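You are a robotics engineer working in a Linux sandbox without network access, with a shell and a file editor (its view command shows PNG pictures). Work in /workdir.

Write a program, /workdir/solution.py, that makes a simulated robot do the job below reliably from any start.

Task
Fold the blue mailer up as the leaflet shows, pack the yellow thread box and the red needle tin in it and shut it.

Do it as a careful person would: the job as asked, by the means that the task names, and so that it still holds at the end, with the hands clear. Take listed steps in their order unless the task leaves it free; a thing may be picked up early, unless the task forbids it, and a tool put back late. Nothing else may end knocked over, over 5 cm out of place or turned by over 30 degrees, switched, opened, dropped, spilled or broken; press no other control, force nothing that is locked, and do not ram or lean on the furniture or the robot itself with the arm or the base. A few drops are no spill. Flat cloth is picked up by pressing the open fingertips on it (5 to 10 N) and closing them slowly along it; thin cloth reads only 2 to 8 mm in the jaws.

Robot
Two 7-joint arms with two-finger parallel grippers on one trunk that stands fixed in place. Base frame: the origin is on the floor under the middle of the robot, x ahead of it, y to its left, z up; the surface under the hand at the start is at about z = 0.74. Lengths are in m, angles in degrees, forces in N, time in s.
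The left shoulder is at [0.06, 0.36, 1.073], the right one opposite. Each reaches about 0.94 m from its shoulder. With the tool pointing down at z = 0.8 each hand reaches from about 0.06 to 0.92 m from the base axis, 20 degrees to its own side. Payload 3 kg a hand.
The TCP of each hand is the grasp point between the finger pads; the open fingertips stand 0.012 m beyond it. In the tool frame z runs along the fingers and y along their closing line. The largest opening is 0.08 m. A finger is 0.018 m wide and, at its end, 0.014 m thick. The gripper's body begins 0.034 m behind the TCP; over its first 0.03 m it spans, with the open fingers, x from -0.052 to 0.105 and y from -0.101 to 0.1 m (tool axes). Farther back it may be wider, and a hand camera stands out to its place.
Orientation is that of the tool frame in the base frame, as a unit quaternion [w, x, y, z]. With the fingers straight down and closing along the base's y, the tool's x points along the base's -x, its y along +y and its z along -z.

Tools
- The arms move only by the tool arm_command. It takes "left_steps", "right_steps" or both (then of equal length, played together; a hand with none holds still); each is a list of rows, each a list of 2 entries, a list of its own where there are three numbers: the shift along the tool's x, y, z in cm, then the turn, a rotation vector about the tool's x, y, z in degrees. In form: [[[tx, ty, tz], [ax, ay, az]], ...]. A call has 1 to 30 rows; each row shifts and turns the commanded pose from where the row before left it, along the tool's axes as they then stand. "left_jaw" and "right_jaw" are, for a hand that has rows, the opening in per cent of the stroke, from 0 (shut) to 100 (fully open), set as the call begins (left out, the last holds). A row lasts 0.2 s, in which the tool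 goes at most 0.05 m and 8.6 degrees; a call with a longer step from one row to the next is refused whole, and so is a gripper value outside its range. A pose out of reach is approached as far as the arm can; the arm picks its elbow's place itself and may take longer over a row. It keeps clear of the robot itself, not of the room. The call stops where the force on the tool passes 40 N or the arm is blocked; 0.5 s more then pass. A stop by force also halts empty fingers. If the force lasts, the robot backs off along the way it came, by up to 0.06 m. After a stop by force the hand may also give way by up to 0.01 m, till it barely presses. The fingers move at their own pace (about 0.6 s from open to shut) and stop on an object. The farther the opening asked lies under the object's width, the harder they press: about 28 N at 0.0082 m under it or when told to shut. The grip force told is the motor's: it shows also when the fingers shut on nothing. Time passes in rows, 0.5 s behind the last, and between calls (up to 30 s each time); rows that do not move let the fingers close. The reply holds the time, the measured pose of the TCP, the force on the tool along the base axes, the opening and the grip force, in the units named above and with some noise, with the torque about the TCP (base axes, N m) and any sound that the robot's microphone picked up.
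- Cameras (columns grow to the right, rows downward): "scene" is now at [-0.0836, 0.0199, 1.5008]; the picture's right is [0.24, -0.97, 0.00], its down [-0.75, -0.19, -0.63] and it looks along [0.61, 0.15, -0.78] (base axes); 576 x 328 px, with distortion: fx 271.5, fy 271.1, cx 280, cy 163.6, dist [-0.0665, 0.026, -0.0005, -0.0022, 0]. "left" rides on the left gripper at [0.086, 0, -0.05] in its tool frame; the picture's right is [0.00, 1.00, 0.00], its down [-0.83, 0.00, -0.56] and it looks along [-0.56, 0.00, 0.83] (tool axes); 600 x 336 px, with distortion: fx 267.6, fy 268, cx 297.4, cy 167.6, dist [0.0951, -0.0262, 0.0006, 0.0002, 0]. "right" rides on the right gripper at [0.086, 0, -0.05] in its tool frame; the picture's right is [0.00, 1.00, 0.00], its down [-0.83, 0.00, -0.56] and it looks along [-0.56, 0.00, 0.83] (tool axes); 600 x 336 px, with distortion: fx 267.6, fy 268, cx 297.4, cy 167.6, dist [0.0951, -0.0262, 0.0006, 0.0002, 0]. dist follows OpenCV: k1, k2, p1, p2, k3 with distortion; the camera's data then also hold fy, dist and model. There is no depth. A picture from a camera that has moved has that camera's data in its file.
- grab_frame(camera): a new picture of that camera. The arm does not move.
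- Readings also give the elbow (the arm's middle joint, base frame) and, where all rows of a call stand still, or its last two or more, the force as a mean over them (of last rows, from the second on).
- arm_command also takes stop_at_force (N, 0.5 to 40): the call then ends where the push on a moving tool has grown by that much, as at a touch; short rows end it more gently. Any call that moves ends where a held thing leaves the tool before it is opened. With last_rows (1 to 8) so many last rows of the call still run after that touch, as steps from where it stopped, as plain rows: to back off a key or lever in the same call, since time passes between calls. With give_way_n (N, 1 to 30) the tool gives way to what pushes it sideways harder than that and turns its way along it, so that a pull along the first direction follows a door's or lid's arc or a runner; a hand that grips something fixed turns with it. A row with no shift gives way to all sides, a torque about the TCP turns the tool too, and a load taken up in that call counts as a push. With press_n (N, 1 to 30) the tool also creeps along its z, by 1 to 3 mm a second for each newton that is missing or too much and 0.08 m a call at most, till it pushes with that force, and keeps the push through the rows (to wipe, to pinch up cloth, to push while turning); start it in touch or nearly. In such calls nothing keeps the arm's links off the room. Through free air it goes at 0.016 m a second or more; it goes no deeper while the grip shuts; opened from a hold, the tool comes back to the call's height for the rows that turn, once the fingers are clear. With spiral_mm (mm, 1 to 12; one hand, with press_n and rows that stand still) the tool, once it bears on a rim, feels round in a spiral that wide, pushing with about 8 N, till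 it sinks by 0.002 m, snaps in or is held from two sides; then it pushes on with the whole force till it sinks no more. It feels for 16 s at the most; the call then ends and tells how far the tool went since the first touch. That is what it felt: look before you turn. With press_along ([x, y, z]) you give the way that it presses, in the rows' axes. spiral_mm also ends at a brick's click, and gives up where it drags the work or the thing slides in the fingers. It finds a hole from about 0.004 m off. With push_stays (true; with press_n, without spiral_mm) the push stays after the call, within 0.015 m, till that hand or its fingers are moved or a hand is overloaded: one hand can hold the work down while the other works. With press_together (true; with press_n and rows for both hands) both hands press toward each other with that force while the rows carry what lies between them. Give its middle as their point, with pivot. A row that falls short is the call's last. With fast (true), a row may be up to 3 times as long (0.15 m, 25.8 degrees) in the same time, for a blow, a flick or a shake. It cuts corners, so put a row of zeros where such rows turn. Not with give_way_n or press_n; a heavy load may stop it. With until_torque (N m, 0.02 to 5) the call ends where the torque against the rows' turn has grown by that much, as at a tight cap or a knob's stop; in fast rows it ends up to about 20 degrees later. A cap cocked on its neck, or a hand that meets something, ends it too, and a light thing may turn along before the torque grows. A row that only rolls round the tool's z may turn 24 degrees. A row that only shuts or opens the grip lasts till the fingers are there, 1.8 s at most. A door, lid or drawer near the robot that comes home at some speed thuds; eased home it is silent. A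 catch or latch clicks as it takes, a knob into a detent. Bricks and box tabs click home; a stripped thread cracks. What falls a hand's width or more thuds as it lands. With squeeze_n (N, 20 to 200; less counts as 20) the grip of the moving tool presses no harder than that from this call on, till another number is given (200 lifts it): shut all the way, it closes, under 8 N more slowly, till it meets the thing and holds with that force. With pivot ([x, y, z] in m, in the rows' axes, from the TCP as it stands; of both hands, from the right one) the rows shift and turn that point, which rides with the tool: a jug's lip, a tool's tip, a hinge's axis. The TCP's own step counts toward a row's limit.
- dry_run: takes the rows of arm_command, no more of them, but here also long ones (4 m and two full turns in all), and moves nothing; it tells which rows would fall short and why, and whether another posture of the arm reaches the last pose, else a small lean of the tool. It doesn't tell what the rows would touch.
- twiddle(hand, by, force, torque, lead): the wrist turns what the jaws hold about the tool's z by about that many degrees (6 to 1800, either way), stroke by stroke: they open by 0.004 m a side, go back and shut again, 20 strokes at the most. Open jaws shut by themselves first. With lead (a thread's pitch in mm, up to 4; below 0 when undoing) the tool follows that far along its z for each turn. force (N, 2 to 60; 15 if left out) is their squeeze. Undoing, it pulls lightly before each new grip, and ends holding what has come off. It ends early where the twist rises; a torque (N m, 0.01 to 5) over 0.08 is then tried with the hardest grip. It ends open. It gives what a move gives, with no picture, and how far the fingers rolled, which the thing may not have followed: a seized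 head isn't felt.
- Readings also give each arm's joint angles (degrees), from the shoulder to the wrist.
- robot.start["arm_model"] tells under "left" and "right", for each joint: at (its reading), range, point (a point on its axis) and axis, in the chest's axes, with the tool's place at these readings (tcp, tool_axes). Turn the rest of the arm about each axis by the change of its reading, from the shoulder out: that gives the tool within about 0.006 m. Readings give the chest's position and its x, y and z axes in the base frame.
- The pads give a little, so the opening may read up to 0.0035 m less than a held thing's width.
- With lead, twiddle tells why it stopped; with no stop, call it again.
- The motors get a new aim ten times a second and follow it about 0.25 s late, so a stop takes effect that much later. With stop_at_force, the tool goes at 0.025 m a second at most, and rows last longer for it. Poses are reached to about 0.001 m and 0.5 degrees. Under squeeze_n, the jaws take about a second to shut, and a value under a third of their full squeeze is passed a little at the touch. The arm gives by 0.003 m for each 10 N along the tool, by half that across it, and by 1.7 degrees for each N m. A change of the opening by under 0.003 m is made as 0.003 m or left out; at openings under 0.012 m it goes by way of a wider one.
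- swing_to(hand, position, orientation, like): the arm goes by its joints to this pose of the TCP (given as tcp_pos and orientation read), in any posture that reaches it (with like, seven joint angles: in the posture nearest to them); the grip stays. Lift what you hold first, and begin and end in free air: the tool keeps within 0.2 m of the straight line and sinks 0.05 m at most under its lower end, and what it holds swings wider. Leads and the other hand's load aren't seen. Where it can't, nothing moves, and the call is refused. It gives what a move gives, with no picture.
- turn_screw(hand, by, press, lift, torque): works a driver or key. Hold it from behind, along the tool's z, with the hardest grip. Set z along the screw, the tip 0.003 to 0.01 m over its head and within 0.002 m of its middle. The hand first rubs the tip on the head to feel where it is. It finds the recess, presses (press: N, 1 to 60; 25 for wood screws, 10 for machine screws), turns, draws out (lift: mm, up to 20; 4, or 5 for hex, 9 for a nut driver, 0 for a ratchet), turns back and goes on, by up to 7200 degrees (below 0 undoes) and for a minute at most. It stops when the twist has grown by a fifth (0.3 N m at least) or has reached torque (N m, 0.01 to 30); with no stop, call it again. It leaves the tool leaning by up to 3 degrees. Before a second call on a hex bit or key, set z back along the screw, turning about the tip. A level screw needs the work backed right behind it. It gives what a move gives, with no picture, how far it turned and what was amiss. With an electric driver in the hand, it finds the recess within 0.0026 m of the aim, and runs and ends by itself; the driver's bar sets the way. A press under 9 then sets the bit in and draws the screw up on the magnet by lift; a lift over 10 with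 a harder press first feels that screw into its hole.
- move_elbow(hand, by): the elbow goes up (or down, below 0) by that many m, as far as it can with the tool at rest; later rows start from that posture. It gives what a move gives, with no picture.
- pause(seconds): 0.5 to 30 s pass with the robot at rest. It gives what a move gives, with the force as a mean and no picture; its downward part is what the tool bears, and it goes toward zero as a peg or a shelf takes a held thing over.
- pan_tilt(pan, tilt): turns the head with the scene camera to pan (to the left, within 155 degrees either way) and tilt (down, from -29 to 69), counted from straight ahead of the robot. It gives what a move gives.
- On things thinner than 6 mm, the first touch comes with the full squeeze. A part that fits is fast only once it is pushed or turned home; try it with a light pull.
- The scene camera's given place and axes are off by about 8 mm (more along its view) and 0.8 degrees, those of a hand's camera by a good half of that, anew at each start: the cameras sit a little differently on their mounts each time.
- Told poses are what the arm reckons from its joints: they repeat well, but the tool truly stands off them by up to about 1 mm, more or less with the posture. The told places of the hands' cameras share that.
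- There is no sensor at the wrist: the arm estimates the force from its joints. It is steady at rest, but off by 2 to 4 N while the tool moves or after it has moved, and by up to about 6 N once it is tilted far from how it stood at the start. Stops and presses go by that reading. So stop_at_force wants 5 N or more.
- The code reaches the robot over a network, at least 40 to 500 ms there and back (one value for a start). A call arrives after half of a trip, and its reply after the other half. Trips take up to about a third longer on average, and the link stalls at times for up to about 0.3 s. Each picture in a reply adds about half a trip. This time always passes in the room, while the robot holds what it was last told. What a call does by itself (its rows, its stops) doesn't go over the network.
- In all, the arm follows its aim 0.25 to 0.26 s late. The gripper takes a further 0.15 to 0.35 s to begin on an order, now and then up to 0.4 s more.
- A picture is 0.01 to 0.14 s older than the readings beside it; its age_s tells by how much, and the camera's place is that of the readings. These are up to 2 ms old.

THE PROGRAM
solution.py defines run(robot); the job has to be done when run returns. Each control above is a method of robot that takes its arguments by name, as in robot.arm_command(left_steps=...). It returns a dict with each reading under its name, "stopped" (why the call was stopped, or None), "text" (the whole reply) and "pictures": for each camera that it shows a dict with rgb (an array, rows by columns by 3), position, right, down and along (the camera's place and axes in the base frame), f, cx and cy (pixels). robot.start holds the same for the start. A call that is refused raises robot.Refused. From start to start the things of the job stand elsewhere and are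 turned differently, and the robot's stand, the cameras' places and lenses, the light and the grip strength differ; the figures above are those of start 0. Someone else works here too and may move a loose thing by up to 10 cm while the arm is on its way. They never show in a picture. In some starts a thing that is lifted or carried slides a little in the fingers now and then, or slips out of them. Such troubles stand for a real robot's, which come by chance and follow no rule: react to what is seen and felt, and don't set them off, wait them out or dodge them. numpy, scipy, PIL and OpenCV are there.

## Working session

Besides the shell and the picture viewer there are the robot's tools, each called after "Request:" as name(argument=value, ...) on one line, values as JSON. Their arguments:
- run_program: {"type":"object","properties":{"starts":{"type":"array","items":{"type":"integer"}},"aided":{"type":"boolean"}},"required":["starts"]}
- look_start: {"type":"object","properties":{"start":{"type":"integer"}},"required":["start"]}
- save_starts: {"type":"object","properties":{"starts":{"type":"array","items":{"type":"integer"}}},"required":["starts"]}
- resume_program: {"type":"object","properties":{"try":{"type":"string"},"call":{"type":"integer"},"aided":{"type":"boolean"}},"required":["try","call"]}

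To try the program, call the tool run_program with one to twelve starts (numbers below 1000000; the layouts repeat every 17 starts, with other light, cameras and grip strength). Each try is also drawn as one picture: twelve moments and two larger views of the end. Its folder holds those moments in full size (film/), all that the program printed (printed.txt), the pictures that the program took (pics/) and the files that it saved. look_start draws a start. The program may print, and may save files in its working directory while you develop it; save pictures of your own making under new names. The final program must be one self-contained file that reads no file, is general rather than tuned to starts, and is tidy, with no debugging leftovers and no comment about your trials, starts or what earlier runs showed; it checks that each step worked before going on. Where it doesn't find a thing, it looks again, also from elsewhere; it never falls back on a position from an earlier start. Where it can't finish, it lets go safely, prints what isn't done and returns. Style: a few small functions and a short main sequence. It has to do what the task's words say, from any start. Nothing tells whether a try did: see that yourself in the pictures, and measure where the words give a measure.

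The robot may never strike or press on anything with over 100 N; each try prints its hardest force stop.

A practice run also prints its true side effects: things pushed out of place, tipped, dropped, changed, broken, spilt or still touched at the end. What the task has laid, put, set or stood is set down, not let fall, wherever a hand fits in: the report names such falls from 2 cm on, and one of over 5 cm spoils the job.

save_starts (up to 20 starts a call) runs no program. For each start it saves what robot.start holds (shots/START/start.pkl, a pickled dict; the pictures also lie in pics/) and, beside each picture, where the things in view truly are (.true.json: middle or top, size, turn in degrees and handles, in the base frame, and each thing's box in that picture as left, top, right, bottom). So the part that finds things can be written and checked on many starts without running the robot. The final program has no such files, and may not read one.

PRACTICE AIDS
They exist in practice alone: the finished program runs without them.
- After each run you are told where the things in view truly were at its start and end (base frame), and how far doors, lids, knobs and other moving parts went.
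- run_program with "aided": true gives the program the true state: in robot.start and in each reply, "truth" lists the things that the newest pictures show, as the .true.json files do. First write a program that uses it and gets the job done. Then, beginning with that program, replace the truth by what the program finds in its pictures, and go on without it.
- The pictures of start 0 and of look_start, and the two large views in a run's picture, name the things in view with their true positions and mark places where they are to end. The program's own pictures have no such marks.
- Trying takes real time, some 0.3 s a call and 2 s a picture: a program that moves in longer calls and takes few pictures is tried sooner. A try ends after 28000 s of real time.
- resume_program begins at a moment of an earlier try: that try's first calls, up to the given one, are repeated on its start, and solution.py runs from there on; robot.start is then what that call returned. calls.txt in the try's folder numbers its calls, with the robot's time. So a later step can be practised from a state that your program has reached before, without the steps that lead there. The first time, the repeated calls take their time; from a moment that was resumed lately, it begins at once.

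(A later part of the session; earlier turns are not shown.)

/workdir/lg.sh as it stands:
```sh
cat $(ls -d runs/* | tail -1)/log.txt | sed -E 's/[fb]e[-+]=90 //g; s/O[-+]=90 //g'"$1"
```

```bash
cd /workdir; for r in 13 12 7; do echo "#### $r"; awk '/== click_home 1/{f=1} f' runs/071_start$r/log.txt | sed -E 's/[fb]e[-+]=(89|90) //g; s/O[-+]=90 //g' | cut -c1-200 | sed -n '8,42p'; done
```

```text
#### 13
188  408s R 14.8,95.9,29.9 f0,-3,-0 g14.6  
189  410s R 14.9,95.9,29.8 f0,-3,-0 g49.7  
190  411s R 15.2,96.4,109.3 f0,-1,-4 g49.7  
191  414s R 49.7,183.5,249.7 f-2,-1,-1 g49.7  
194 LOOK (738,-64,181) moved 3.6 share 0.83 cpu 0.9 lid=3 tuck=-0 | true [1.8 0.7 1. ] dyaw -0.8 F=90 T-=82 T+=90 I+=90
== pack thread box
== pick_up thread box
195  418s L 37.1,-255.4,220.2 f-0,-0,0 g79.7  
196 ITEM thread box (697,161,16) true [-1.4  2.8 14. ] dyaw 1
197  421s L 38.0,-225.7,104.2 f-2,1,2 g79.7  
198 ITEM thread box (693,160,16) true [ 3.1  1.7 14. ] dyaw 1
199  423s L 41.9,-225.7,48.8 f2,0,2 g79.7  
200  425s L 42.2,-225.7,14.1 f-0,1,2 g79.7  
201  428s L 42.3,-225.6,14.1 f0,2,1 g44.5  
202  435s L 20.4,0.3,99.8 f0,-1,2 g44.5  
203  436s L 7.0,38.6,92.5 f-0,1,2 g44.5  
206 LOOK (738,-64,179) moved 2.5 share 0.59 cpu 0.4 | true [2.3 0.9 1. ] dyaw 0.7 F=90 B=89 T-=82 I-=98 T+=90 I+=90
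== hold_offset thread box
  -> 1.0
208  439s L 1.5,36.5,91.9 f1,1,2 g44.5  
209  441s L 3.0,38.8,99.4 f-1,-0,2 g44.5  STOP row 5 (left hand): the arm was blocked (forearm on something outside)
TROUBLE the thread box does not go into the box
== start_over
== let_go
210  445s L 3.5,38.9,73.2 f-1,-1,0 g44.5  STOP row 11 (left hand): the arm was blocked (forearm on something outside)
211  447s L 3.5,39.0,73.5 f0,-1,-0 g54.5  
212  449s L 9.4,38.2,133.3 f-0,0,3 g54.5  
213  452s L 4.7,36.7,156.8 f-0,-1,2 g54.5  STOP row 1 (left hand): the arm was blocked (forearm on something outside)
214  454s R 50.4,184.8,249.8 f-0,-0,-1 g59.6  
215  455s R 50.8,185.1,309.9 f1,-0,-2 g59.6  
216  456s R 50.8,185.0,309.6 f2,-1,-1 g59.6  
217  458s L 5.2,36.3,251.9 f-1,1,1 g54.5  
TROUBLE the left hand fell short
== start_over
== let_go
#### 12
228  448s R 16.2,96.0,29.3 f-2,4,0 g14.8  
229  450s R 16.1,95.9,29.3 f-2,3,0 g49.9  
230  451s R 15.2,95.9,108.9 f-2,1,0 g49.9  
231  454s R 50.7,183.4,249.4 f-2,2,1 g49.9  
234 LOOK (764,-60,180) moved 27.9 share 0.86 cpu 0.9 lid=3 tuck=1 | true [ 0.4 -0.5  1. ] dyaw 0.1 F=90 B=89 T-=81 T+=82 I+=98
== pack thread box
== pick_up thread box
235  457s L 38.6,-357.5,219.3 f1,-1,-0 g80.0  
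236 ITEM thread box (725,287,112) true [ 1.5  0.6 14. ] dyaw 0
237  460s L 40.4,-348.1,104.4 f-1,-1,0 g80.0  
238 ITEM thread box (725,287,112) true [ 1.3  1.  14. ] dyaw -0
239  461s L 39.9,-348.6,49.4 f-0,-2,-0 g80.0  
240  463s L 40.4,-347.9,14.4 f-0,-1,0 g80.0  
241  466s L 40.3,-348.2,14.5 f-0,-1,0 g44.7  
242  472s L 22.5,28.9,115.0 f-1,-2,-1 g44.7  STOP row 20 (left hand): the arm was blocked (forearm on something outside)
TROUBLE stopped in row 20 (left hand): the arm was blocked (forearm on something outside); the commanded pose is now the measured one
== start_over
== let_go
243  475s L 23.3,28.9,74.0 f-1,-2,0 g44.7  STOP row 11 (left hand): changed by as much as was asked
244  477s L 23.2,28.9,73.9 f-1,-2,0 g54.5  
245  478s L 27.4,28.6,134.0 f-1,-3,-0 g54.5  
246  481s L 27.1,28.5,209.8 f-2,-2,0 g54.5  
247  482s R 76.3,182.7,249.3 f-0,2,1 g59.7  
248  484s R 76.9,183.0,309.1 f-2,3,1 g59.7  
249  485s R 76.8,182.9,309.3 f-2,3,1 g59.7  
250  486s L 29.7,27.0,239.7 f-0,-1,-1 g54.5  
TROUBLE the left hand fell short
== start_over
== let_go
251  488s L 29.9,27.3,239.6 f-0,-1,-1 g64.7  
252  489s L 32.0,26.3,256.4 f0,-2,0 g64.7  
253  491s L 32.3,25.4,259.1 f-1,-2,1 g64.7  
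254  493s R 76.9,182.8,309.2 f-0,1,1 g69.9  
255  494s R 76.5,182.5,370.2 f-1,2,-2 g69.9  
256  495s R 76.6,182.6,369.7 f-1,2,-1 g69.9  
#### 7
223  457s R 15.3,95.5,29.3 f-0,1,0 g15.5  
224  459s R 15.4,95.5,29.3 f-0,1,0 g50.4  
225  460s R 14.6,96.4,109.8 f-1,0,3 g50.4  
226  463s R 40.7,186.8,249.5 f-2,0,-1 g50.4  
229 LOOK (663,-150,177) moved 2.6 share 0.93 cpu 0.9 lid=3 tuck=-0 | true [ 0.8 -0.5  1. ] dyaw 0.9 F=89 B=89 T-=88 T+=90 I+=89
== pack thread box
== pick_up thread box
230  467s L 47.9,-275.2,219.7 f-1,-0,-2 g79.9  
231 ITEM thread box (631,98,84) true [-0.1  1.6 14. ] dyaw 0
232  469s L 44.1,-246.0,103.8 f-1,1,0 g79.9  
233 ITEM thread box (631,99,84) true [-1.1  1.9 14. ] dyaw -0
234  470s L 44.0,-246.7,48.6 f0,0,0 g79.9  
235  472s L 43.6,-247.0,13.8 f-1,0,0 g79.9  
236  476s L 43.6,-247.1,13.7 f-1,1,0 g44.3  
237  482s L 5.5,37.9,91.3 f-1,-0,-1 g44.3  
240 LOOK (663,-149,177) moved 0.6 share 0.64 cpu 0.5 | true [ 0.7 -0.1  1. ] dyaw 0.7 F=89 B=89 T-=88 I-=92 T+=90 I+=89
== hold_offset thread box
  -> 1.0
242  484s L -1.9,37.5,92.3 f-1,1,-1 g44.3  
243  488s L -9.5,38.7,71.5 f-1,-0,-1 g44.3  STOP row 11 (left hand): the arm was blocked (upper arm on something outside)
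TROUBLE the thread box does not go into the box
== start_over
== let_go
244  490s L -13.5,40.6,88.4 f-2,0,0 g44.3  STOP row 3 (left hand): the arm was blocked (upper arm on something outside)
245  492s L -13.7,40.4,89.4 f-1,0,0 g54.4  
246  493s L -8.2,39.5,148.2 f-2,0,-0 g54.4  
247  496s L -7.2,39.5,204.2 f-1,0,0 g54.4  
248  498s R 41.7,186.8,249.2 f-1,-0,1 g60.5  
249  500s R 42.3,187.1,308.9 f-1,1,-0 g60.5  
250  501s R 42.2,187.0,308.7 f-1,1,0 g60.5  
251  502s L -5.7,38.3,225.3 f-0,1,-1 g54.4  
TROUBLE the left hand fell short
== start_over
== let_go
252  504s L -5.9,38.1,225.3 f-0,1,-1 g64.4  
```

```bash
cd /workdir && wc -l core.py eyes.py job.py devlog.py && cat core.py
```

```text
  257 core.py
  159 eyes.py
  676 job.py
   72 devlog.py
 1164 total
"""Folds the blue mailer, packs the thread box and the needle tin in it and shuts it.

Lengths are in mm and angles in degrees. The mailer's own frame has its origin under the middle of
the base, u toward the front wall, v across and z up; its two sides are called 1 and -1 by the sign of v.
"""
import re
from collections import namedtuple

import cv2
import numpy as np
from scipy.ndimage import map_coordinates
from scipy.optimize import least_squares
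from scipy.spatial.transform import Rotation

HANDS = ("left", "right")
CAMERAS = ("scene", "left", "right")
TABLE = 740.0
FINGERTIP = 12.0                                 # how far the fingertips stand beyond the TCP
THICK, HALF = 13.5, 9.0                          # a fingertip's thickness and half its width
CAMERA_FROM = {"left": -85.0, "right": 60.0}     # the wrist turns its camera from this azimuth on
CARD = 3.0                                       # the card's thickness
WALL, SIDE, RIM, LID = 61.5, 95.0, 64.6, 119.4   # u and v of the walls, their height, the lid's length

Item = namedtuple("Item", "name length width height hue v")
ITEMS = (Item("thread box", 100, 46, 20, hue=1, v=38), Item("needle tin", 90, 52, 18, hue=-1, v=-33))


class Trouble(Exception):
    """A step did not go as planned."""


def expect(condition, complaint):
    if not condition:
        raise Trouble(complaint)


# ---------------------------------------------------------------- geometry

def cos(degrees):
    return np.cos(np.radians(degrees))


def sin(degrees):
    return np.sin(np.radians(degrees))


def sweep(start, end, step=5.0):
    return np.linspace(start, end, int(abs(end - start) / step) + 2)


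def turn(axis, degrees):
    return Rotation.from_rotvec(np.radians(degrees) * np.array(axis, float)).as_matrix()


def tool(camera, lean=0.0, toward=None):
    """Fingers down, the camera at one azimuth, the wrist leaning toward it or toward another."""
    toward = camera if toward is None else toward
    return turn((-sin(toward), cos(toward), 0), lean) @ turn((0, 0, 1), camera) @ np.diag([1.0, -1.0, -1.0])


def lean_and_roll(hand, axes):
    """Splits an orientation into a lean vector and a camera azimuth within the wrist's range."""
    axis = np.cross((0, 0, -1), axes[:, 2])
    lean = axis * np.degrees(np.arctan2(np.linalg.norm(axis), -axes[2, 2])) / max(np.linalg.norm(axis), 1e-9)
    x = turn(lean, -1) @ axes[:, 0]
    roll = (np.degrees(np.arctan2(x[1], x[0])) - CAMERA_FROM[hand]) % 360 + CAMERA_FROM[hand]
    return np.array([lean[0], lean[1], roll])


class Frame:
    """A place on the table with a heading."""

    def __init__(self, x, y, yaw=0.0):
        self.x, self.y, self.yaw = x, y, yaw
        self.origin, self.axes = np.array([x, y, TABLE]), turn((0, 0, 1), yaw)

    def world(self, points):
        return np.asarray(points, float) @ self.axes.T + self.origin

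    def local(self, points):
        return (np.asarray(points, float) - self.origin) @ self.axes

    def pose(self, tip, axes):
        return self.world(tip), self.axes @ axes

    def shifted(self, u, v=0.0):
        return Frame(*self.world((u, v, 0))[:2], self.yaw)

    def tipped(self, u, degrees):
        """The same frame with its front raised about the line across the table at u."""
        frame = Frame(self.x, self.y, self.yaw)
        frame.axes = self.axes @ turn((0, -1, 0), degrees)
        frame.origin = self.world((u, 0, 0)) - u * frame.axes[:, 0]
        return frame

    def distance(self, other):
        """How far the farther of two points beside the middle lies from where the other frame has it."""
        points = [(0, 80, 0), (0, -80, 0)]
        return np.linalg.norm(self.world(points) - other.world(points), axis=1).max()


# ---------------------------------------------------------------- the mailer's die-cut shape

def both_halves(half):
    return half + [(u, -v) for u, v in half[::-1]]


def panels():
    """name: (parent, a point on the crease, the way out from it, outline), parents first."""
    notch = [(123.5 - 10.5 * sin(a), 10.5 * cos(a)) for a in (0, 30, 60)]
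    corner = [(-280.5 - 20 * sin(a), 62 + 20 * cos(a)) for a in (0, 30, 60, 90)]
    shape = {
        "base": (None, (0, 0), (1, 0), both_halves([(-61.5, 98), (61.5, 98)])),
        "front": ("base", (61.5, 0), (1, 0), both_halves([(61.5, 95), (123.5, 95)] + notch)),
        "back": ("base", (-61.5, 0), (-1, 0), both_halves([(-61.5, 95), (-124.6, 95)])),
        "lid": ("back", (-124.6, 0), (-1, 0), both_halves([(-124.6, 87), (-244, 87)])),
        "tuck": ("lid", (-244, 0), (-1, 0), both_halves([(-244, 82)] + corner)),
    }
    ear = [(64, 95), (64.5, 148), (67, 151.5), (106, 151.5), (119, 127), (121.5, 95)]
    wing = [(-126, 87), (-127.5, 92), (-134, 105.5), (-142, 116), (-157, 127.5), (-178, 140), (-218.5, 140), (-237, 87)]
    sides = {
        "front ear": ("front", 95, ear),
        "back ear": ("back", 95, [(-u - 0.5, v) for u, v in ear]),
        "wing": ("lid", 87, wing),
        "outer": ("base", 98.2, [(-62.5, 98.2), (-62.5, 161.3), (62.5, 161.3), (62.5, 98.2)]),
        "top": ("outer", 161.3, [(-58.5, 161.3), (-58.5, 168), (58.5, 168), (58.5, 161.3)]),
        "inner": ("top", 168, [(-58.3, 168), (-55.5, 229), (55.5, 229), (58.3, 168)]),
    }
    for name, (parent, crease, outline) in sides.items():
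        for side in (1, -1):
            shape[name, side] = ((parent, side) if parent in sides else parent, (0, side * crease), (0, side),
                                 [(u, side * v) for u, v in outline])
    return shape


def border(outline, step=5.0):
    corners = np.array(outline, float)
    return np.vstack([np.linspace(a, b, int(np.linalg.norm(b - a) / step) + 1, endpoint=False)
                      for a, b in zip(corners, np.roll(corners, -1, 0))])


PANELS = panels()
BORDERS = {name: border(panel[3]) for name, panel in PANELS.items()}


def placed_panels(folds):
    """name: (axes, offset) that take a panel from the flat blank to where these folds put it."""
    placed = {None: (np.eye(3), np.zeros(3))}
    for name, (parent, point, out, _) in PANELS.items():
        crease, fold = np.array([*point, CARD / 2]), turn((out[1], -out[0], 0), folds.get(name, 0.0))
        axes, offset = placed[parent]
        placed[name] = axes @ fold, offset + axes @ (crease - fold @ crease)
    return placed


def in_place(points, folds):
    placed = placed_panels(folds)
    return np.vstack([part @ placed[name][0].T + placed[name][1] for name, part in points.items()])


# ---------------------------------------------------------------- moving

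class Arms:
    """Moves the fingertips through poses (point, axes) given in the base frame."""

    def __init__(self, robot):
        self.robot, self.state, self.heard = robot, robot.start, ""
        self.aim = {hand: self.measured(hand) for hand in HANDS}

    def measured(self, hand):
        w, x, y, z = self.state[hand + "_orientation"]
        axes = Rotation.from_quat([x, y, z, w]).as_matrix()
        return 1000 * np.array(self.state[hand + "_tcp_pos"]) + FINGERTIP * axes[:, 2], axes

    def sync(self, *hands):
        self.aim.update({hand: self.measured(hand) for hand in hands})

    def gap(self, hand):
        return 1000 * self.state[hand + "_finger_gap"]

    def height(self, hand):
        return self.aim[hand][0][2] - TABLE

    def shifted(self, hand, by):
        return self.aim[hand][0] + by, self.aim[hand][1]

    def at_height(self, hand, height):
        return self.shifted(hand, (0, 0, height - self.height(hand)))

    def poses(self, hand, way, step):
        """Cuts a way into poses that lie at most a step apart."""
        corners = [np.r_[tip, lean_and_roll(hand, axes)] for tip, axes in [self.aim[hand], *way]]
        for a, b in zip(corners, corners[1:]):
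            count = max(np.linalg.norm((b - a)[:3]) / step, np.linalg.norm((b - a)[3:]) / min(7.5, step))
            for q in np.linspace(a, b, int(count) + 2)[1:]:
                yield q[:3], turn((q[3], q[4], 0), 1) @ tool(q[5])

    def row(self, hand, pose):
        (tip, axes), (new_tip, new_axes) = self.aim[hand], pose
        self.aim[hand] = pose
        shift = new_tip - FINGERTIP * new_axes[:, 2] - tip + FINGERTIP * axes[:, 2]
        return [(shift @ axes / 10).tolist(), np.degrees(Rotation.from_matrix(axes.T @ new_axes).as_rotvec()).tolist()]

    def go(self, hand, way, step=45.0, gap=None, loose=False, holding=False, **options):
        """Follows a way at a step per row. False if it ended at a touch that was asked for."""
        if gap is not None:
            options[hand + "_jaw"] = gap / 0.8
        poses = list(self.poses(hand, way, step))
        while poses:
            self.state = self.robot.arm_command(**{hand + "_steps": [self.row(hand, pose) for pose in poses[:30]]}, **options)
            self.heard += self.state.get("heard") or ""
            stopped, done = self.state["stopped"], 30
            short = np.linalg.norm(self.measured(hand)[0] - self.aim[hand][0]) > 14 and not loose
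            if stopped or short:
                self.sync(*HANDS)
            if stopped and "left the tool" in stopped and not holding:
                done = max(1, int(re.search(r"row (\d+)", stopped)[1]) - 1)
            elif stopped and "stop_at_force" in options:
                return False
            else:
                expect(not stopped and not short, stopped or f"the {hand} hand fell short")
            poses = poses[done:]
        return True

    def grip(self, hand, gap, **options):
        self.go(hand, [self.aim[hand]] * 6, gap=gap, **options)
        return self.gap(hand)

    def travel(self, hand, pose, height, gap=None):
        """Straight up to a height, across, and down to the pose."""
        over = np.r_[pose[0][:2], max(height + TABLE, pose[0][2])], pose[1]
        self.go(hand, [self.at_height(hand, max(height, self.height(hand))), over, pose], gap=gap)

    def feel(self, hand, pose, force=6, step=1.5):
        """Creeps toward a pose until something is touched; tells whether it was."""
        return not self.go(hand, [pose], step=step, stop_at_force=force)

    def press(self, hand, way, force, **options):
        self.go(hand, way, loose=True, press_n=force, press_along=(way[0][1].T @ (0, 0, -1)).tolist(), **options)

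    def lift_off(self, hand, by, **options):
        self.sync(hand)
        self.go(hand, [self.shifted(hand, by)], loose=True, **options)
        self.sync(hand)

    def elbow_up(self, hand):
        self.state = self.robot.move_elbow(hand=hand, by=0.2)

    def left_elbow_out(self, angle):
        """Swings the left elbow outward, with the hand in its place, till the upper arm has rolled this far."""
        for _ in range(4):
            joints = np.array(self.state["left_joint angles"])
            if joints[2] < angle - 2:
                like = joints + 2.2 * (angle - joints[2]) * np.array([-1, 0, 1, 0, 0, 0, 0])
                self.state = self.robot.swing_to(hand="left", position=self.state["left_tcp_pos"],
                                                 orientation=self.state["left_orientation"], like=like.tolist())
                self.sync("left")
```

```bash
cd /workdir && cat job.py
```

```text
# ---------------------------------------------------------------- keeping track

class Job:
    """The robot and what it knows of the things on the table."""

    def __init__(self, robot):
        self.robot, self.arms = robot, Arms(robot)
        self.mounts = {camera: np.zeros(6) for camera in CAMERAS}
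        self.box, self.folds, self.leaflet, self.items = None, {}, None, {}

    def views(self, *cameras):
        return [View(self.robot.grab_frame(camera=name)["pictures"][name], self.mounts[name]) for name in cameras or CAMERAS]

    def look(self, *creases, reach=120, turns=(0,)):
        """Finds the mailer anew and reads these creases; returns how far it stood from where it was thought to be."""
        views, last = self.views(), self.box
        guesses = [last] + [search_mailer(views, Frame(last.x, last.y, last.yaw + by), self.folds, reach, 32) for by in turns]
        box = max((fit_mailer(views, guess, self.folds)[0] for guess in guesses), key=lambda box: agreement(views, box, self.folds))
        free = [name for name in creases if name in ("front", "back", "lid", "tuck")]
        box, folds = fit_mailer(views, box, read_folds(views, box, self.folds, creases), free)
        expect(share_on_edge(views, box, folds) > 0.4, "the mailer can't be made out")
        self.box, self.folds = Frame(box.x, box.y, (box.yaw + 60) % 360 - 60), folds
        return box.distance(last)

    def fold(self, name):
        return self.folds.get(name, 0.0)

    def beside_leaflet(self, x, y, yaw=0.0):
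        return Frame(self.leaflet.x + x, self.leaflet.y + y, yaw)

    def watch(self, hand, camera, out=170, height=240, box=None):
        """Takes a hand to where its camera has the mailer in view."""
        pose = (box or self.box).origin + (out * cos(camera), out * sin(camera), height), tool(camera)
        self.arms.go(hand, [pose])

    def left_away(self):
        return self.beside_leaflet(270, 40).pose((0, 0, 300), tool(120))

    def approach(self, hand, pose_at, height, gap):
        """Brings a hand to a pose over the mailer and looks again, till the mailer has stayed where it was."""
        for _ in range(4):
            self.arms.travel(hand, pose_at(self.box), height, gap)
            if self.look() < 8:
                return
        raise Trouble("the mailer doesn't stay put")

    def lower(self, hand, pose):
        expect(not self.arms.feel(hand, pose, force=10, step=5), f"something is in the {hand} hand's way")

    def hold_down(self, hand, u, v, axes, gap=80, force=20):
        """Presses a panel that lies on the table with the open fingertips."""
        self.approach(hand, lambda box: box.pose((u, v, 100), axes), 110, gap)
        self.arms.go(hand, [self.box.pose((u, v, 12), axes)])
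        self.arms.feel(hand, self.box.pose((u, v, 1), axes), step=1.0)
        self.arms.press(hand, [self.arms.aim[hand]] * 7, force, push_stays=True)

    def hold_blank(self, u, v, gap):
        """The left hand holds the blank down, leaning toward its shoulder as far as the leaflet leaves room for the wrist."""
        room = (self.box.world((u, v, 0))[0] - self.leaflet.x - 200) / 90
        toward = np.clip(90 + np.degrees(np.arcsin(np.clip(room, -1, 0.7))) - self.box.yaw, 70, 135)
        self.hold_down("left", u, v, tool(toward, 24), gap)

    def carry(self, grasp_at, *goals):
        """The right hand slides the mailer over the table by what it holds."""
        places = [self.box]
        for goal in goals:
            start, count = places[-1], max(abs(goal.yaw - places[-1].yaw) / 7, goal.distance(places[-1]) / 20)
            places += [Frame(*p) for p in np.linspace((start.x, start.y, start.yaw), (goal.x, goal.y, goal.yaw), 2 + int(count))[1:]]
        try:
            self.arms.go("right", [grasp_at(place) for place in places], step=30, holding=True)
        finally:
            tip, axes = self.arms.measured("right")
            self.box = min(places, key=lambda p: np.linalg.norm(grasp_at(p)[0] - tip) + 60 * np.linalg.norm(grasp_at(p)[1] - axes))
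        expect(self.arms.gap("right") > 1.2, "the mailer slipped out of the fingers")


def survey(job):
    """Finds the blank and the leaflet, and learns from the blank how the cameras sit on their mounts."""
    for pan in (None, 0, -20, 20):
        if pan is not None:
            job.robot.pan_tilt(pan=pan, tilt=48)
        scene = job.views("scene")
        box, _ = fit_mailer(scene, search_mailer(scene, Frame(620, -150), {}, 320, 56), {})
        if share_on_edge(scene, box, {}) > 0.4 and find_leaflet(scene[0], Frame(box.x - 200, box.y + 300)):
            break
    else:
        raise Trouble("the mailer and its leaflet are not in sight")
    views = []
    for left, right in (((90, 230, 300), (190, 110, 270)), ((70, 170, 270), (280, 170, 270))):
        job.watch("right", *right, box.shifted(-60))
        job.watch("left", *left, box.shifted(-60))
        views += job.views()
    box, _ = fit_mailer(views, box, {}, mounts=list(job.mounts.values()))
    expect(min(share_on_edge(views[i::3], box, {}) for i in (1, 2)) > 0.75, "the views of the blank disagree")
    job.box, job.leaflet = box, find_leaflet(scene[0], Frame(box.x - 200, box.y + 300))
    expect(job.leaflet, "the leaflet is not in sight")


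def seek(job, item):
    """Looks for an item with the left camera: where it was last, then all over that side of the table."""
    tray = job.beside_leaflet(240, 50)
    last = job.items.get(item, tray)
    spots = [(last.x, min(last.y, tray.y + 40) + 30, 90), (tray.x - 40, tray.y, 180), (tray.x, tray.y - 100, 90)]
    for x, y, camera in spots:
        job.arms.travel("left", Frame(x, y).pose((0, 0, 220), tool(camera)), 220, gap=80)
        place = find_item(job.views("left")[0], item, last, 350)
        if place:
            job.items[item] = place
            return place
    raise Trouble(f"the {item.name} is not in sight")


# ---------------------------------------------------------------- front and back walls

def on_face(r, angle):
    """(outward, up) of a point on the outer face of a panel that stands at this angle."""
    return r * cos(angle) + CARD / 2 * sin(angle), r * sin(angle) + CARD / 2 * (1 - cos(angle))


class FrontCrease:
    """Poses of the shut right fingers in the plane across the front crease: r outward from it, z up."""

    def __init__(self, job, v):
        self.arms, self.box, self.point = job.arms, job.box, np.array([WALL, v, 0.0])

    def at(self, r, z, lean=0.0):
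        """The pose that puts the fingertips' inner corner at (r, z)."""
        axes = turn((0, 1, 0), lean) @ turn((1, 0, 0), 3) @ tool(270)
        return self.box.pose(self.point + (r + THICK * cos(lean), 0, z - THICK * sin(lean)), axes)

    def kick_up(self):
        """Lifts the flat wall by friction on its edge, far enough that it stays off the table."""
        arms = self.arms
        arms.travel("right", self.at(70, 7), 60, gap=0)
        if arms.feel("right", self.at(70, -3)):
            self.point[2] = arms.height("right")
        if arms.feel("right", self.at(55, -0.5), force=7):
            self.point[0] += (arms.measured("right")[0] - self.at(62, 0)[0]) @ self.box.axes[:, 0]
        arms.go("right", [self.at(57, -1)], step=2)
        arms.go("right", [self.at(61 * cos(a) - 4.5, 61 * sin(a) - 1) for a in sweep(0, 48, 4)], step=6)
        arms.go("right", [self.at(66, 47), self.at(66, 9, 3)], step=20)

    def get_behind(self):
        self.arms.travel("right", self.at(70, 85), 85, gap=0)
        self.arms.go("right", [self.at(70, 10, 3)], step=20)

    def push_over(self, angle):
        """Takes the wall, which stands a little off the table, on the fingers' side and pushes it round."""
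        way = [self.at(r, z, lean) for r, z, lean in ((56, 10, 5), (50, 22, 8), (41, 32, 11), (22, 44, 8))]
        self.arms.go("right", way + [self.at(*on_face(50, a)) for a in sweep(90, angle)], step=7)


def on_wall(box, swing=0.0):
    """The right hand on the front wall while the base is swung up about the back crease."""
    lean = np.clip(swing - 100, 0, 30)
    tip = (-WALL + 2 * WALL * cos(swing) - 31 * sin(lean), -55, CARD / 2 + 2 * WALL * sin(swing) + 31 * cos(lean))
    return box.pose(tip, tool(270, lean, 180))


def bring_near(job):
    """Drags the blank, with the fingertips pressed on it, to where both hands reach it past the leaflet."""
    goal = Frame(min(678, job.leaflet.x + 280), job.leaflet.y - 380)
    for _ in range(4):
        if job.leaflet.x + 215 < job.box.x < 692 and abs(job.box.y - goal.y) < 38:
            return
        job.hold_down("right", -65, -10, tool(270, 5), force=12)
        job.arms.press("right", [job.arms.shifted("right", 1.35 * (goal.origin - job.box.origin))], 12, step=6)
        job.arms.lift_off("right", (0, 0, 30))
        job.box = Frame(goal.x, goal.y, job.box.yaw)
        job.watch("right", 280)
        job.look()


def take_front_wall(job):
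    """The left hand holds the base down; the right one raises the front wall and grips it."""
    arms = job.arms
    job.hold_blank(-64, 66, 80)
    expect(job.look() < 15, "the blank has moved")
    crease = FrontCrease(job, -28)
    crease.kick_up() if job.fold("front") < 20 else crease.get_behind()
    crease.push_over(108)
    job.folds["front"] = 52
    arms.go("right", [crease.at(20, 62), crease.at(36, 80)], step=20)
    tip, axes = on_wall(job.box)
    arms.go("right", [(tip + job.box.axes @ (16, 0, up), axes) for up in (50, 50, 50, 0)], gap=80)
    arms.go("right", [(tip, axes)] * 6, gap=0)
    expect(arms.gap("right") > 1.2, "the front wall did not come up")
    job.folds["front"] = 90
    arms.lift_off("left", (0, 0, 45))
    arms.go("left", [arms.shifted("left", job.box.axes @ (20, 60, 65)), job.left_away()])


def raise_walls(job):
    """Raises the front wall, then creases the back wall by swinging the base over the lid and back."""
    arms, leaflet = job.arms, job.leaflet
    if job.fold("back") > 55:
        return
    bring_near(job)
    take_front_wall(job)
    job.carry(on_wall, Frame(max(745, leaflet.x + 350), leaflet.y - 390))
    job.hold_blank(-206, 50, 60)
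    box = job.box
    arms.go("right", [on_wall(box, a) for a in sweep(0, 105)], step=12, holding=True)
    arms.lift_off("left", box.axes @ (-5, 10, 45))
    arms.go("left", [arms.shifted("left", (0, 30, 70)), box.pose((-150, 270, 310), tool(100)), job.left_away()])
    arms.go("right", [on_wall(box, a) for a in sweep(105, 141)], step=8, holding=True)
    job.robot.pause(seconds=15)
    job.folds.update(front=38, back=69)
    arms.go("right", [on_wall(box, a) for a in sweep(141, 0)], step=14, holding=True)
    job.carry(on_wall, Frame(min(leaflet.x + 215, 628), leaflet.y - 375))
    arms.grip("right", 70)
    arms.go("right", [arms.at_height("right", 100)])
    job.watch("right", 285)
    job.look("back", "front")
    expect(job.fold("back") > 55, "the back wall does not stand")


def overfold_front(job):
    """Presses the front wall far over, so that it afterwards stands upright by itself."""
    arms = job.arms
    job.hold_down("left", 15, 195, tool(90, 20), gap=56)
    expect(job.look() < 15, "the mailer has moved")
    crease = FrontCrease(job, 45)
    crease.get_behind()
    crease.push_over(153)
    job.robot.pause(seconds=15)
    arms.go("right", [crease.at(*on_face(50, 120)), crease.at(10, 60), crease.at(30, 90)], step=30)
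    job.folds.update({"front": 87, ("front ear", 1): -8, ("front ear", -1): -8})
    job.watch("right", 295)
    arms.lift_off("left", (0, 0, 45))
    job.look("front", "back")
    expect(job.fold("front") > 78, "the front wall does not stand")


# ---------------------------------------------------------------- side walls

def on_front(box, side, up=0.0):
    """The left hand on the front wall, at the end away from the side that is worked on."""
    v, z, lean = (78, 36, 26) if side < 0 else (62, 33, 22)
    return box.pose((WALL, -side * (v + 0.4 * up), z + up), tool(-side * 90, lean))


def fork(box, side, u, w, z, lean=58):
    """The right hand reaching in from beside the box; w counts outward from the walls' ends."""
    return box.pose((u, side * (SIDE + w), z), tool(-side * 90, lean, side * 90))


def on_side(box, side, w=0.0, z=30.0, lean=14.0, u=38.0):
    """A hand astride a side wall."""
    return box.pose((u, side * (SIDE + w), z), tool(0, lean))


def over_rim(box, side, z=30.0, tilt=0.0):
    """The right hand upright on a side wall, or tilted in toward the box."""
    return box.pose((15, side * (SIDE + HALF * sin(tilt)), z), turn((1, 0, 0), side * tilt) @ tool(0))


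def hold_front(job, side):
    job.approach("left", lambda box: on_front(box, side, 60), 150, 50)
    if side > 0:
        job.arms.left_elbow_out(44)
    job.lower("left", on_front(job.box, side))
    expect(1.2 < job.arms.grip("left", 0) < 5.5, "the left hand missed the front wall")
    job.folds["front"] = 90
    job.look("back")


def fold_ear(job, side, end):
    """One finger of the open right hand pushes in the ear of the front (1) or the back (-1) wall."""
    slope = 0 if end > 0 else 1 / np.tan(np.radians(job.fold("back")))
    first, gap = (-25, 80) if end > 0 else (-14, 56 + 31 * slope)

    def at(a, out=0.0):
        r, z = np.interp(a, (70, 110, 155), (42, 34, 27)), np.interp(a, (100, 140), (28, 19))
        ear = WALL + (z + 6) * slope - r * sin(a) + CARD / 2 * cos(a)
        finger = end * (ear - np.interp(a, (75, 105), (-THICK / 2, THICK / 2)))
        return fork(job.box, side, finger + (gap + THICK) / 2, r * cos(a) + CARD / 2 * sin(a) + 4.8 + out, z)

    job.arms.go("right", [at(first, 40), at(first)], gap=gap, step=30)
    job.arms.go("right", [at(a) for a in sweep(first, 152, 8)] + [at(152)] * 10, step=9)
    job.arms.go("right", [at(120), at(100, 80)], step=20)
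    job.folds["front ear" if end > 0 else "back ear", side] = 85


def raise_flap(job, side):
    """The left hand tips the box so that the right one can get under the side flap and push it upright."""
    arms, box = job.arms, job.box

    def tip_up(start, end):
        arms.go("left", [on_front(box.tipped(-WALL, a), side) for a in sweep(start, end, 3)], step=20, holding=True)

    def at(a):
        w, z = on_face(np.interp(a, (17, 60), (110, 88)), a)
        return fork(box, side, 80, w + 8, z - 7.6)

    arms.go("right", [fork(box, side, 80, 150, z, 45) for z in (40, 10)], gap=80, step=30)
    tip_up(0, 17)
    arms.go("right", [fork(box, side, 80, 125, 10, 45), fork(box, side, 80, 115, 25, 55)], step=10)
    tip_up(17, 0)
    arms.go("right", [at(a) for a in sweep(17, 60)], step=10)
    arms.go("right", [at(a) for a in sweep(60, 95)] + [at(95)] * 8, step=8)
    arms.go("right", [at(60), fork(box, side, 80, 140, 50)], step=20)
    job.folds["outer", side] = 46


def curl_flap(job, side):
    """One finger curls the side flap over the ears; the other ends outside the wall."""
    way = [on_side(job.box, side, w + 46.5, z, 20) for w, z in
           ((125, 113), (125, 65), (85, 77), (50, 95), (15, 105), (-10, 107), (-35, 102), (-50, 91), (-58, 76))]
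< truncated lines 312-319 >
...g."""
    box, axes = job.box, tool(90, 15, 50)

    def at(back, up=-22):
        return box.pose((-WALL + 38 - 167 * cos(back), 108, 167 * sin(back) + up), axes)

    job.arms.grip("left", 40)
    job.arms.go("left", [on_front(box, -1, 60), box.pose((30, 130, 210), axes), at(64, 45), at(64)], gap=80)
    job.arms.go("left", [at(back) for back in sweep(64, 93)], step=14)


def pinch_wall(job, side):
    """Closes the right hand on the rolled wall; a small lift lets the inner wall slip down into place."""
    arms, box = job.arms, job.box
    arms.go("right", [on_side(box, side, -8, 33)], step=4, gap=46)
    arms.go("right", [on_side(box, side, -3, 26.5)], step=3, gap=28)
    arms.go("right", [on_side(box, side, 0, 26.5)] * 7 + [on_side(box, side, 0, 40)], step=2, gap=0, loose=True)
    arms.go("right", [on_side(box, side, 0, 26.5)], step=3)
    expect(6 < arms.gap("right") < 19, "the side wall did not roll in")
    job.folds.update({(name, side): 90 for name in ("front ear", "back ear", "outer", "top", "inner")}, front=88, back=87)


def roll_wall(job, side):
    """Folds in one side's ears and rolls its wall over them; the right hand ends holding that wall."""
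    arms = job.arms
    if job.fold(("inner", side)) > 80:
        return
    hold_front(job, side)
    arms.travel("right", fork(job.box, side, 130, 100 if job.fold(("outer", side)) < 20 else 170, 50), 150, gap=80)
    if job.fold(("outer", side)) < 20:
        fold_ear(job, side, 1)
        fold_ear(job, side, -1)
        raise_flap(job, side)
        job.look(("outer", side))
        expect(job.fold(("outer", side)) > 25, "the side flap did not come up")
    curl_flap(job, side)
    if job.fold("back") < 82:
        prop_lid(job)
    arms.go("right", [on_side(job.box, side, w, z) for w, z in ((-11.5, 62), (-9.5, 50), (-7.5, 42))], step=6)
    arms.grip("left", max(40, arms.gap("left")))
    arms.go("left", [arms.shifted("left", (0, 30, 70)), job.left_away()])
    pinch_wall(job, side)


def click_home(job, side):
    """Pinches the rolled wall and presses its rim with the palm till the tabs click into their slots."""
    arms = job.arms

    def at(z, tilt=0.0):
        return over_rim(job.box, side, z, tilt)

    arms.heard = ""
    for _ in range(3):
        arms.grip("right", 13)
        arms.sync("right")
        arms.go("right", [at(27)], step=5)
        arms.feel("right", at(15), step=1.0)
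        rim = arms.height("right")
        arms.grip("right", 0)
        arms.go("right", [at(rim - 3, 4), at(rim - 3, 8)], step=2)
        arms.go("right", [at(rim - 4, 8)] * 3 + [at(rim + 2, 6), at(rim + 2), at(rim - 8)], gap=15, step=2)
        arms.go("right", [at(30)], step=4)
        if "click" in arms.heard:
            return
    raise Trouble("the tabs did not click home")


def lock_wall(job, side):
    """Clicks a rolled wall home. After the first one the box is turned round and brought to where it is packed."""
    arms = job.arms
    if arms.gap("right") > 19:
        job.approach("right", lambda box: on_side(box, side, -8, 90), 150, 66)
        job.lower("right", on_side(job.box, side, -7.5, 42))
        pinch_wall(job, side)
    if abs(job.box.yaw - 180) > 20:
        job.box = Frame(job.box.x, job.box.y, job.box.yaw - 360 * (job.box.yaw > 90))
        job.carry(lambda box: on_side(box, side), job.beside_leaflet(240, -400, job.box.yaw), job.beside_leaflet(280, -400, -180))
        job.box = Frame(job.box.x, job.box.y, 180)
    click_home(job, side)
    if side < 0:
        arms.go("left", [job.beside_leaflet(270, 140).pose((0, 0, 260), tool(120))])
        arms.grip("right", 0)
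        tray = np.mean([place.y for place in job.items.values()])
        job.carry(lambda box: over_rim(box, side), Frame(max(job.leaflet.x + 265, 630), min(-60, tray - 250), 180))
    arms.grip("right", 50)
    arms.go("right", [arms.at_height("right", 110)])
    job.watch("right", 255, 190, 250)
    job.look("lid", "tuck")


# ---------------------------------------------------------------- packing

def pick_up(job, item):
    """The left hand takes an item across its width."""
    arms, place = job.arms, seek(job, item)

    def grasp(up=0.0):
        return place.pose((0, 0, item.height - 6 + up), tool(0, 4))

    for _ in range(4):
        arms.travel("left", grasp(90), 110, gap=80)
        last, place = place, find_item(job.views("left")[0], item, place, 150)
        expect(place, f"the {item.name} has gone from under the hand")
        job.items[item] = place
        if np.linalg.norm(place.origin - last.origin) < 15:
            break
    arms.travel("left", grasp(35), 0)
    job.lower("left", grasp())
    arms.go("left", [grasp()] * 8, gap=0, squeeze_n=20)
    expect(abs(arms.gap("left") - item.width + 1) < 4, f"the hand missed the {item.name}")


def hold_offset(job, item):
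    """How far the held item sticks out toward the camera beyond where it should, as seen against the card."""
    hand = Frame(*job.arms.measured("left")[0][:2], job.box.yaw)
    bottom, reaches = job.arms.height("left") - item.height + 10, np.arange(15.0, 90)
    view, = job.views("left")
    bands = [view.sample(view.off_card, hand.world([(u, v, bottom) for v in range(-18, 19, 3)])) for u in reaches]
    return reaches[np.argmax(np.mean(np.array(bands) > 0, axis=1) < 0.2)] - item.length / 2


def is_packed(job, item):
    job.arms.travel("left", job.box.pose((10, item.v / 2, 150), tool(0, 4)), 150, gap=80)
    return find_item(job.views("left")[0], item, job.box, 75, least=0.6) is not None


def pack(job, item):
    """Lays an item in the box."""
    arms = job.arms
    pick_up(job, item)

    def at(u, z, v=item.v):
        return job.box.pose((u, v, z), tool(0, 4))

    arms.go("left", [arms.at_height("left", 45), at(20, 45, -230), at(20, 100, -190), at(20, 100), at(6, 92)], holding=True)
    expect(abs(arms.gap("left") - item.width + 1) < 4, f"the {item.name} slipped out of the fingers")
    expect(job.look() < 25, "the box has moved")
    u = np.clip(-hold_offset(job, item), -25, 25)
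    arms.go("left", [at(u, 92)], holding=True)
    arms.feel("left", at(u, item.height - 7), step=5)
    expect(arms.height("left") < 48, f"the {item.name} does not go into the box")
    arms.go("left", [arms.aim["left"]] * 5, gap=item.width + 9, squeeze_n=200)
    arms.go("left", [at(u, 90)])
    expect(is_packed(job, item), f"the {item.name} is not in the box")
    arms.go("left", [at(20, 150, -280)])


# ---------------------------------------------------------------- closing

def on_rim(box, side, z=36.0, w=0.0):
    return on_side(box, side, w, z, *((4, 25) if side < 0 else (14, 38)))


def hold_rim(job, hand, side):
    job.approach(hand, lambda box: on_rim(box, side, 85), 130, 40)
    job.lower(hand, on_rim(job.box, side))
    expect(6 < job.arms.grip(hand, 0) < 13, f"the {hand} hand missed the side wall")


def leave_rim(job, hand, side, out):
    job.arms.grip(hand, 40)
    job.arms.sync(hand)
    job.arms.go(hand, [job.arms.at_height(hand, 90), on_rim(job.box, side, 140, out)])


def fold_wing(job, side):
    """One hand holds the other side wall. A finger pushes the wing round, then the jaws press it onto the lid."""
    arms, (hand, holder), lean = job.arms, HANDS[::-side], 60
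    hold_rim(job, holder, -side)

    def reach(u, v):
        return job.box.pose((u, side * v, 135), tool(side * 90, lean))

    def at(a, out=0.0):
        r = np.interp(a, (60, 135), (40, 36))
        finger = -WALL + r * sin(a) - CARD / 2 * cos(a) + np.interp(a, (75, 105), (-THICK / 2, THICK / 2))
        return reach(finger - (56 + THICK) / 2, 87 + r * cos(a) + CARD / 2 * sin(a) + HALF * cos(lean) + out)

    arms.travel(hand, at(-20, 50), 140, gap=56)
    arms.go(hand, [at(-20)], step=30)
    arms.go(hand, [at(a) for a in sweep(-20, 135, 8)], step=9)
    arms.go(hand, [reach(-56, 65)] * 20, gap=14)
    arms.go(hand, [at(135)] * 3 + [at(100), at(95, 90)], gap=56, step=20)
    job.folds["wing", side] = 89
    job.look(("wing", side))
    expect(job.fold(("wing", side)) > 45, "a wing of the lid stays out")
    job.folds["wing", side] = 89
    if holder == "left":
        leave_rim(job, holder, -side, 130)


def turn_to_close(job):
    """Turns the box so that the right hand has its front and the left hand its back."""
    leaflet = job.leaflet
    if job.arms.gap("right") > 19:
        hold_rim(job, "right", 1)
    job.arms.go("left", [job.beside_leaflet(300, 60).pose((0, 0, 260), tool(180))])
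    job.carry(lambda box: on_rim(box, 1), Frame(min(leaflet.x + 280, 700), min(-110, leaflet.y - 250), 270))
    leave_rim(job, "right", 1, 30)
    job.watch("right", 315, 150, 260)
    job.look("lid", "tuck")


def along(length, angle, off=0.0):
    """(u, z) along a panel that leans forward by this angle, off outside its middle plane."""
    return np.array([length * sin(angle) - off * cos(angle), length * cos(angle) + off * sin(angle)])


def on_lid(length, lid, off=0.0):
    return (-WALL, RIM) + along(length, lid, off)


def on_tuck(length, lid, tuck, off=0.0):
    return on_lid(LID, lid) + along(length, lid + tuck, off)


def from_front(box, place, lean):
    """The right hand in the box's middle plane, closing along u."""
    return box.pose((place[0], 0, place[1]), tool(270, lean, 0))


def crease_tuck(job):
    """Grips the tuck and bends it against the lid, which leans back so that the table bears the load."""
    arms, first = job.arms, (job.fold("lid"), job.fold("tuck"))

    def at(lid, tuck, out=18.0, box=None):
        return from_front(box or job.box, on_tuck(out, lid, tuck), lid + tuck)

    job.approach("right", lambda box: at(*first, 80, box), 280, 60)
    job.lower("right", at(*first))
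    expect(1.2 < arms.grip("right", 0) < 5.5, "the right hand missed the tuck")
    arms.go("right", [at(-min(0.6 * tuck, 24), tuck) for tuck in sweep(first[1], 114, 4)], step=8)
    job.robot.pause(seconds=8)
    arms.go("right", [at(lid, 90 - lid) for lid in sweep(-24, 20, 4)], step=10)
    arms.grip("right", 50)
    job.folds.update(lid=5, tuck=61)
    arms.go("right", [at(20, 70, 75), (at(20, 70, 75)[0] + (0, 0, 90), at(20, 30)[1])], step=25)
    job.watch("right", 315, 150, 260)
    job.look("lid", "tuck")
    expect(job.fold("tuck") > 35, "the tuck did not take its crease")


def back_up(job):
    """The left hand's open fingers stand against the back wall and square the box up."""
    def at(box, u, z=53):
        return box.pose((u - CARD / 2 - HALF * cos(43), 0, z), tool(180, 43))

    job.approach("left", lambda box: at(box, -120, 120), 150, 80)
    job.arms.left_elbow_out(53)
    job.arms.go("left", [at(job.box, -100), at(job.box, -70)], step=15)
    job.arms.go("left", [at(job.box, -57.5)], step=3)
    job.box = job.box.shifted(1.5)


def shut_lid(job):
    """One finger bends the tuck under while the other brings the lid down over the front wall."""
    arms = job.arms
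    back_up(job)

    def pushing(lid, tuck):
        lean = np.interp(tuck, (45, 80), (22, 0))
        return from_front(job.box, on_tuck(40, lid, tuck, CARD / 2) + along(35, lean - 90), lean)

    def tips(lid):
        return on_lid(LID - 38, lid, CARD / 2), on_tuck(38, lid, 119, CARD / 2)

    def astride(lid):
        return from_front(job.box, np.mean(tips(lid), axis=0), lid - 30.5)

    def on_top(lid, lean):
        return from_front(job.box, tips(lid)[0] + along(gap / 2, lean + 90), lean)

    gap = np.linalg.norm(np.subtract(*tips(0)))
    arms.travel("right", pushing(6, 42), 250, gap=70)
    arms.go("right", [pushing(*folds) for folds in ((10, 62), (15, 78), (21, 92), (27, 106))], step=5)
    arms.go("right", [astride(30)] * 2, step=5, gap=gap)
    arms.go("right", [astride(lid) for lid in sweep(30, 68, 4)], step=7)
    arms.go("right", [on_top(71, 29), on_top(74, 21)], step=4)
    arms.go("left", [arms.shifted("left", job.box.axes @ (-60, 0, 60))])
    arms.go("right", [on_top(78, 10), on_top(85, 3)], step=4)
    arms.feel("right", on_top(96, 3), force=15)
    job.robot.pause(seconds=15)
    job.folds.update(lid=91, tuck=88)
    arms.go("right", [arms.at_height("right", 150)], step=15)
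    arms.go("left", [job.left_away()])
    job.watch("right", 315, 150, 220)
    job.robot.pause(seconds=5)
    job.look("lid")
    expect(job.fold("lid") > 86, "the lid does not stay shut")


# ---------------------------------------------------------------- the sequence

def let_go(job):
    """Sets down what the left hand carries, opens both hands and takes them up out of the way."""
    arms = job.arms
    for hand in HANDS:
        try:
            arms.sync(hand)
            if 40 < arms.gap(hand) < 56 and arms.state[hand + "_finger_force"] > 8:
                arms.feel(hand, arms.at_height(hand, 8), step=5)
            arms.grip(hand, min(80, max(40, arms.gap(hand) + 10)), loose=True, squeeze_n=200)
            arms.lift_off(hand, -60 * arms.aim[hand][1][:, 2], step=15)
            arms.go(hand, [arms.at_height(hand, max(260, arms.height(hand)))], step=30, loose=True)
        except Trouble as trouble:
            print(f"The {hand} hand could not get clear: {trouble}.")
        arms.sync(hand)


def start_over(job):
    """After a mishap: hands clear, then a fresh look at the mailer."""
    let_go(job)
    if job.leaflet:
        job.arms.travel("left", job.left_away(), 300)
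        job.arms.travel("right", (job.box.origin + (60, -160, 280), tool(290)), 280, gap=80)
        job.arms.elbow_up("right")
        job.look("back", "front", "lid", "tuck", reach=200, turns=(0, -60, 60))


def attempt(job, step, *arguments):
    """Does a step, starting it over when it goes wrong; tells whether it got done."""
    for tries in range(4):
        try:
            if tries:
                start_over(job)
            step(job, *arguments)
            return True
        except (Trouble, job.robot.Refused) as trouble:
            print(f"{step.__name__}: {trouble}.")
    return False


STEPS = [
    ("finding the mailer", survey),
    *((f"finding the {item.name}", seek, item) for item in ITEMS),
    ("raising the front and back walls", raise_walls),
    ("setting the front wall upright", overfold_front),
    ("rolling in the first side wall", roll_wall, -1),
    ("locking the first side wall", lock_wall, -1),
    ("rolling in the second side wall", roll_wall, 1),
    ("locking the second side wall", lock_wall, 1),
    *((f"packing the {item.name}", pack, item) for item in ITEMS),
    ("folding in the first wing", fold_wing, 1),
    ("folding in the second wing", fold_wing, -1),
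    ("turning the box", turn_to_close),
    ("creasing the tuck", crease_tuck),
    ("shutting the lid", shut_lid),
]


def run(robot):
    job = Job(robot)
    for number, (_, step, *arguments) in enumerate(STEPS):
        if not attempt(job, step, *arguments):
            let_go(job)
            print("Not done:", ", ".join(name for name, *_ in STEPS[number:]))
            return
    print("The mailer is folded, packed and shut.")
```

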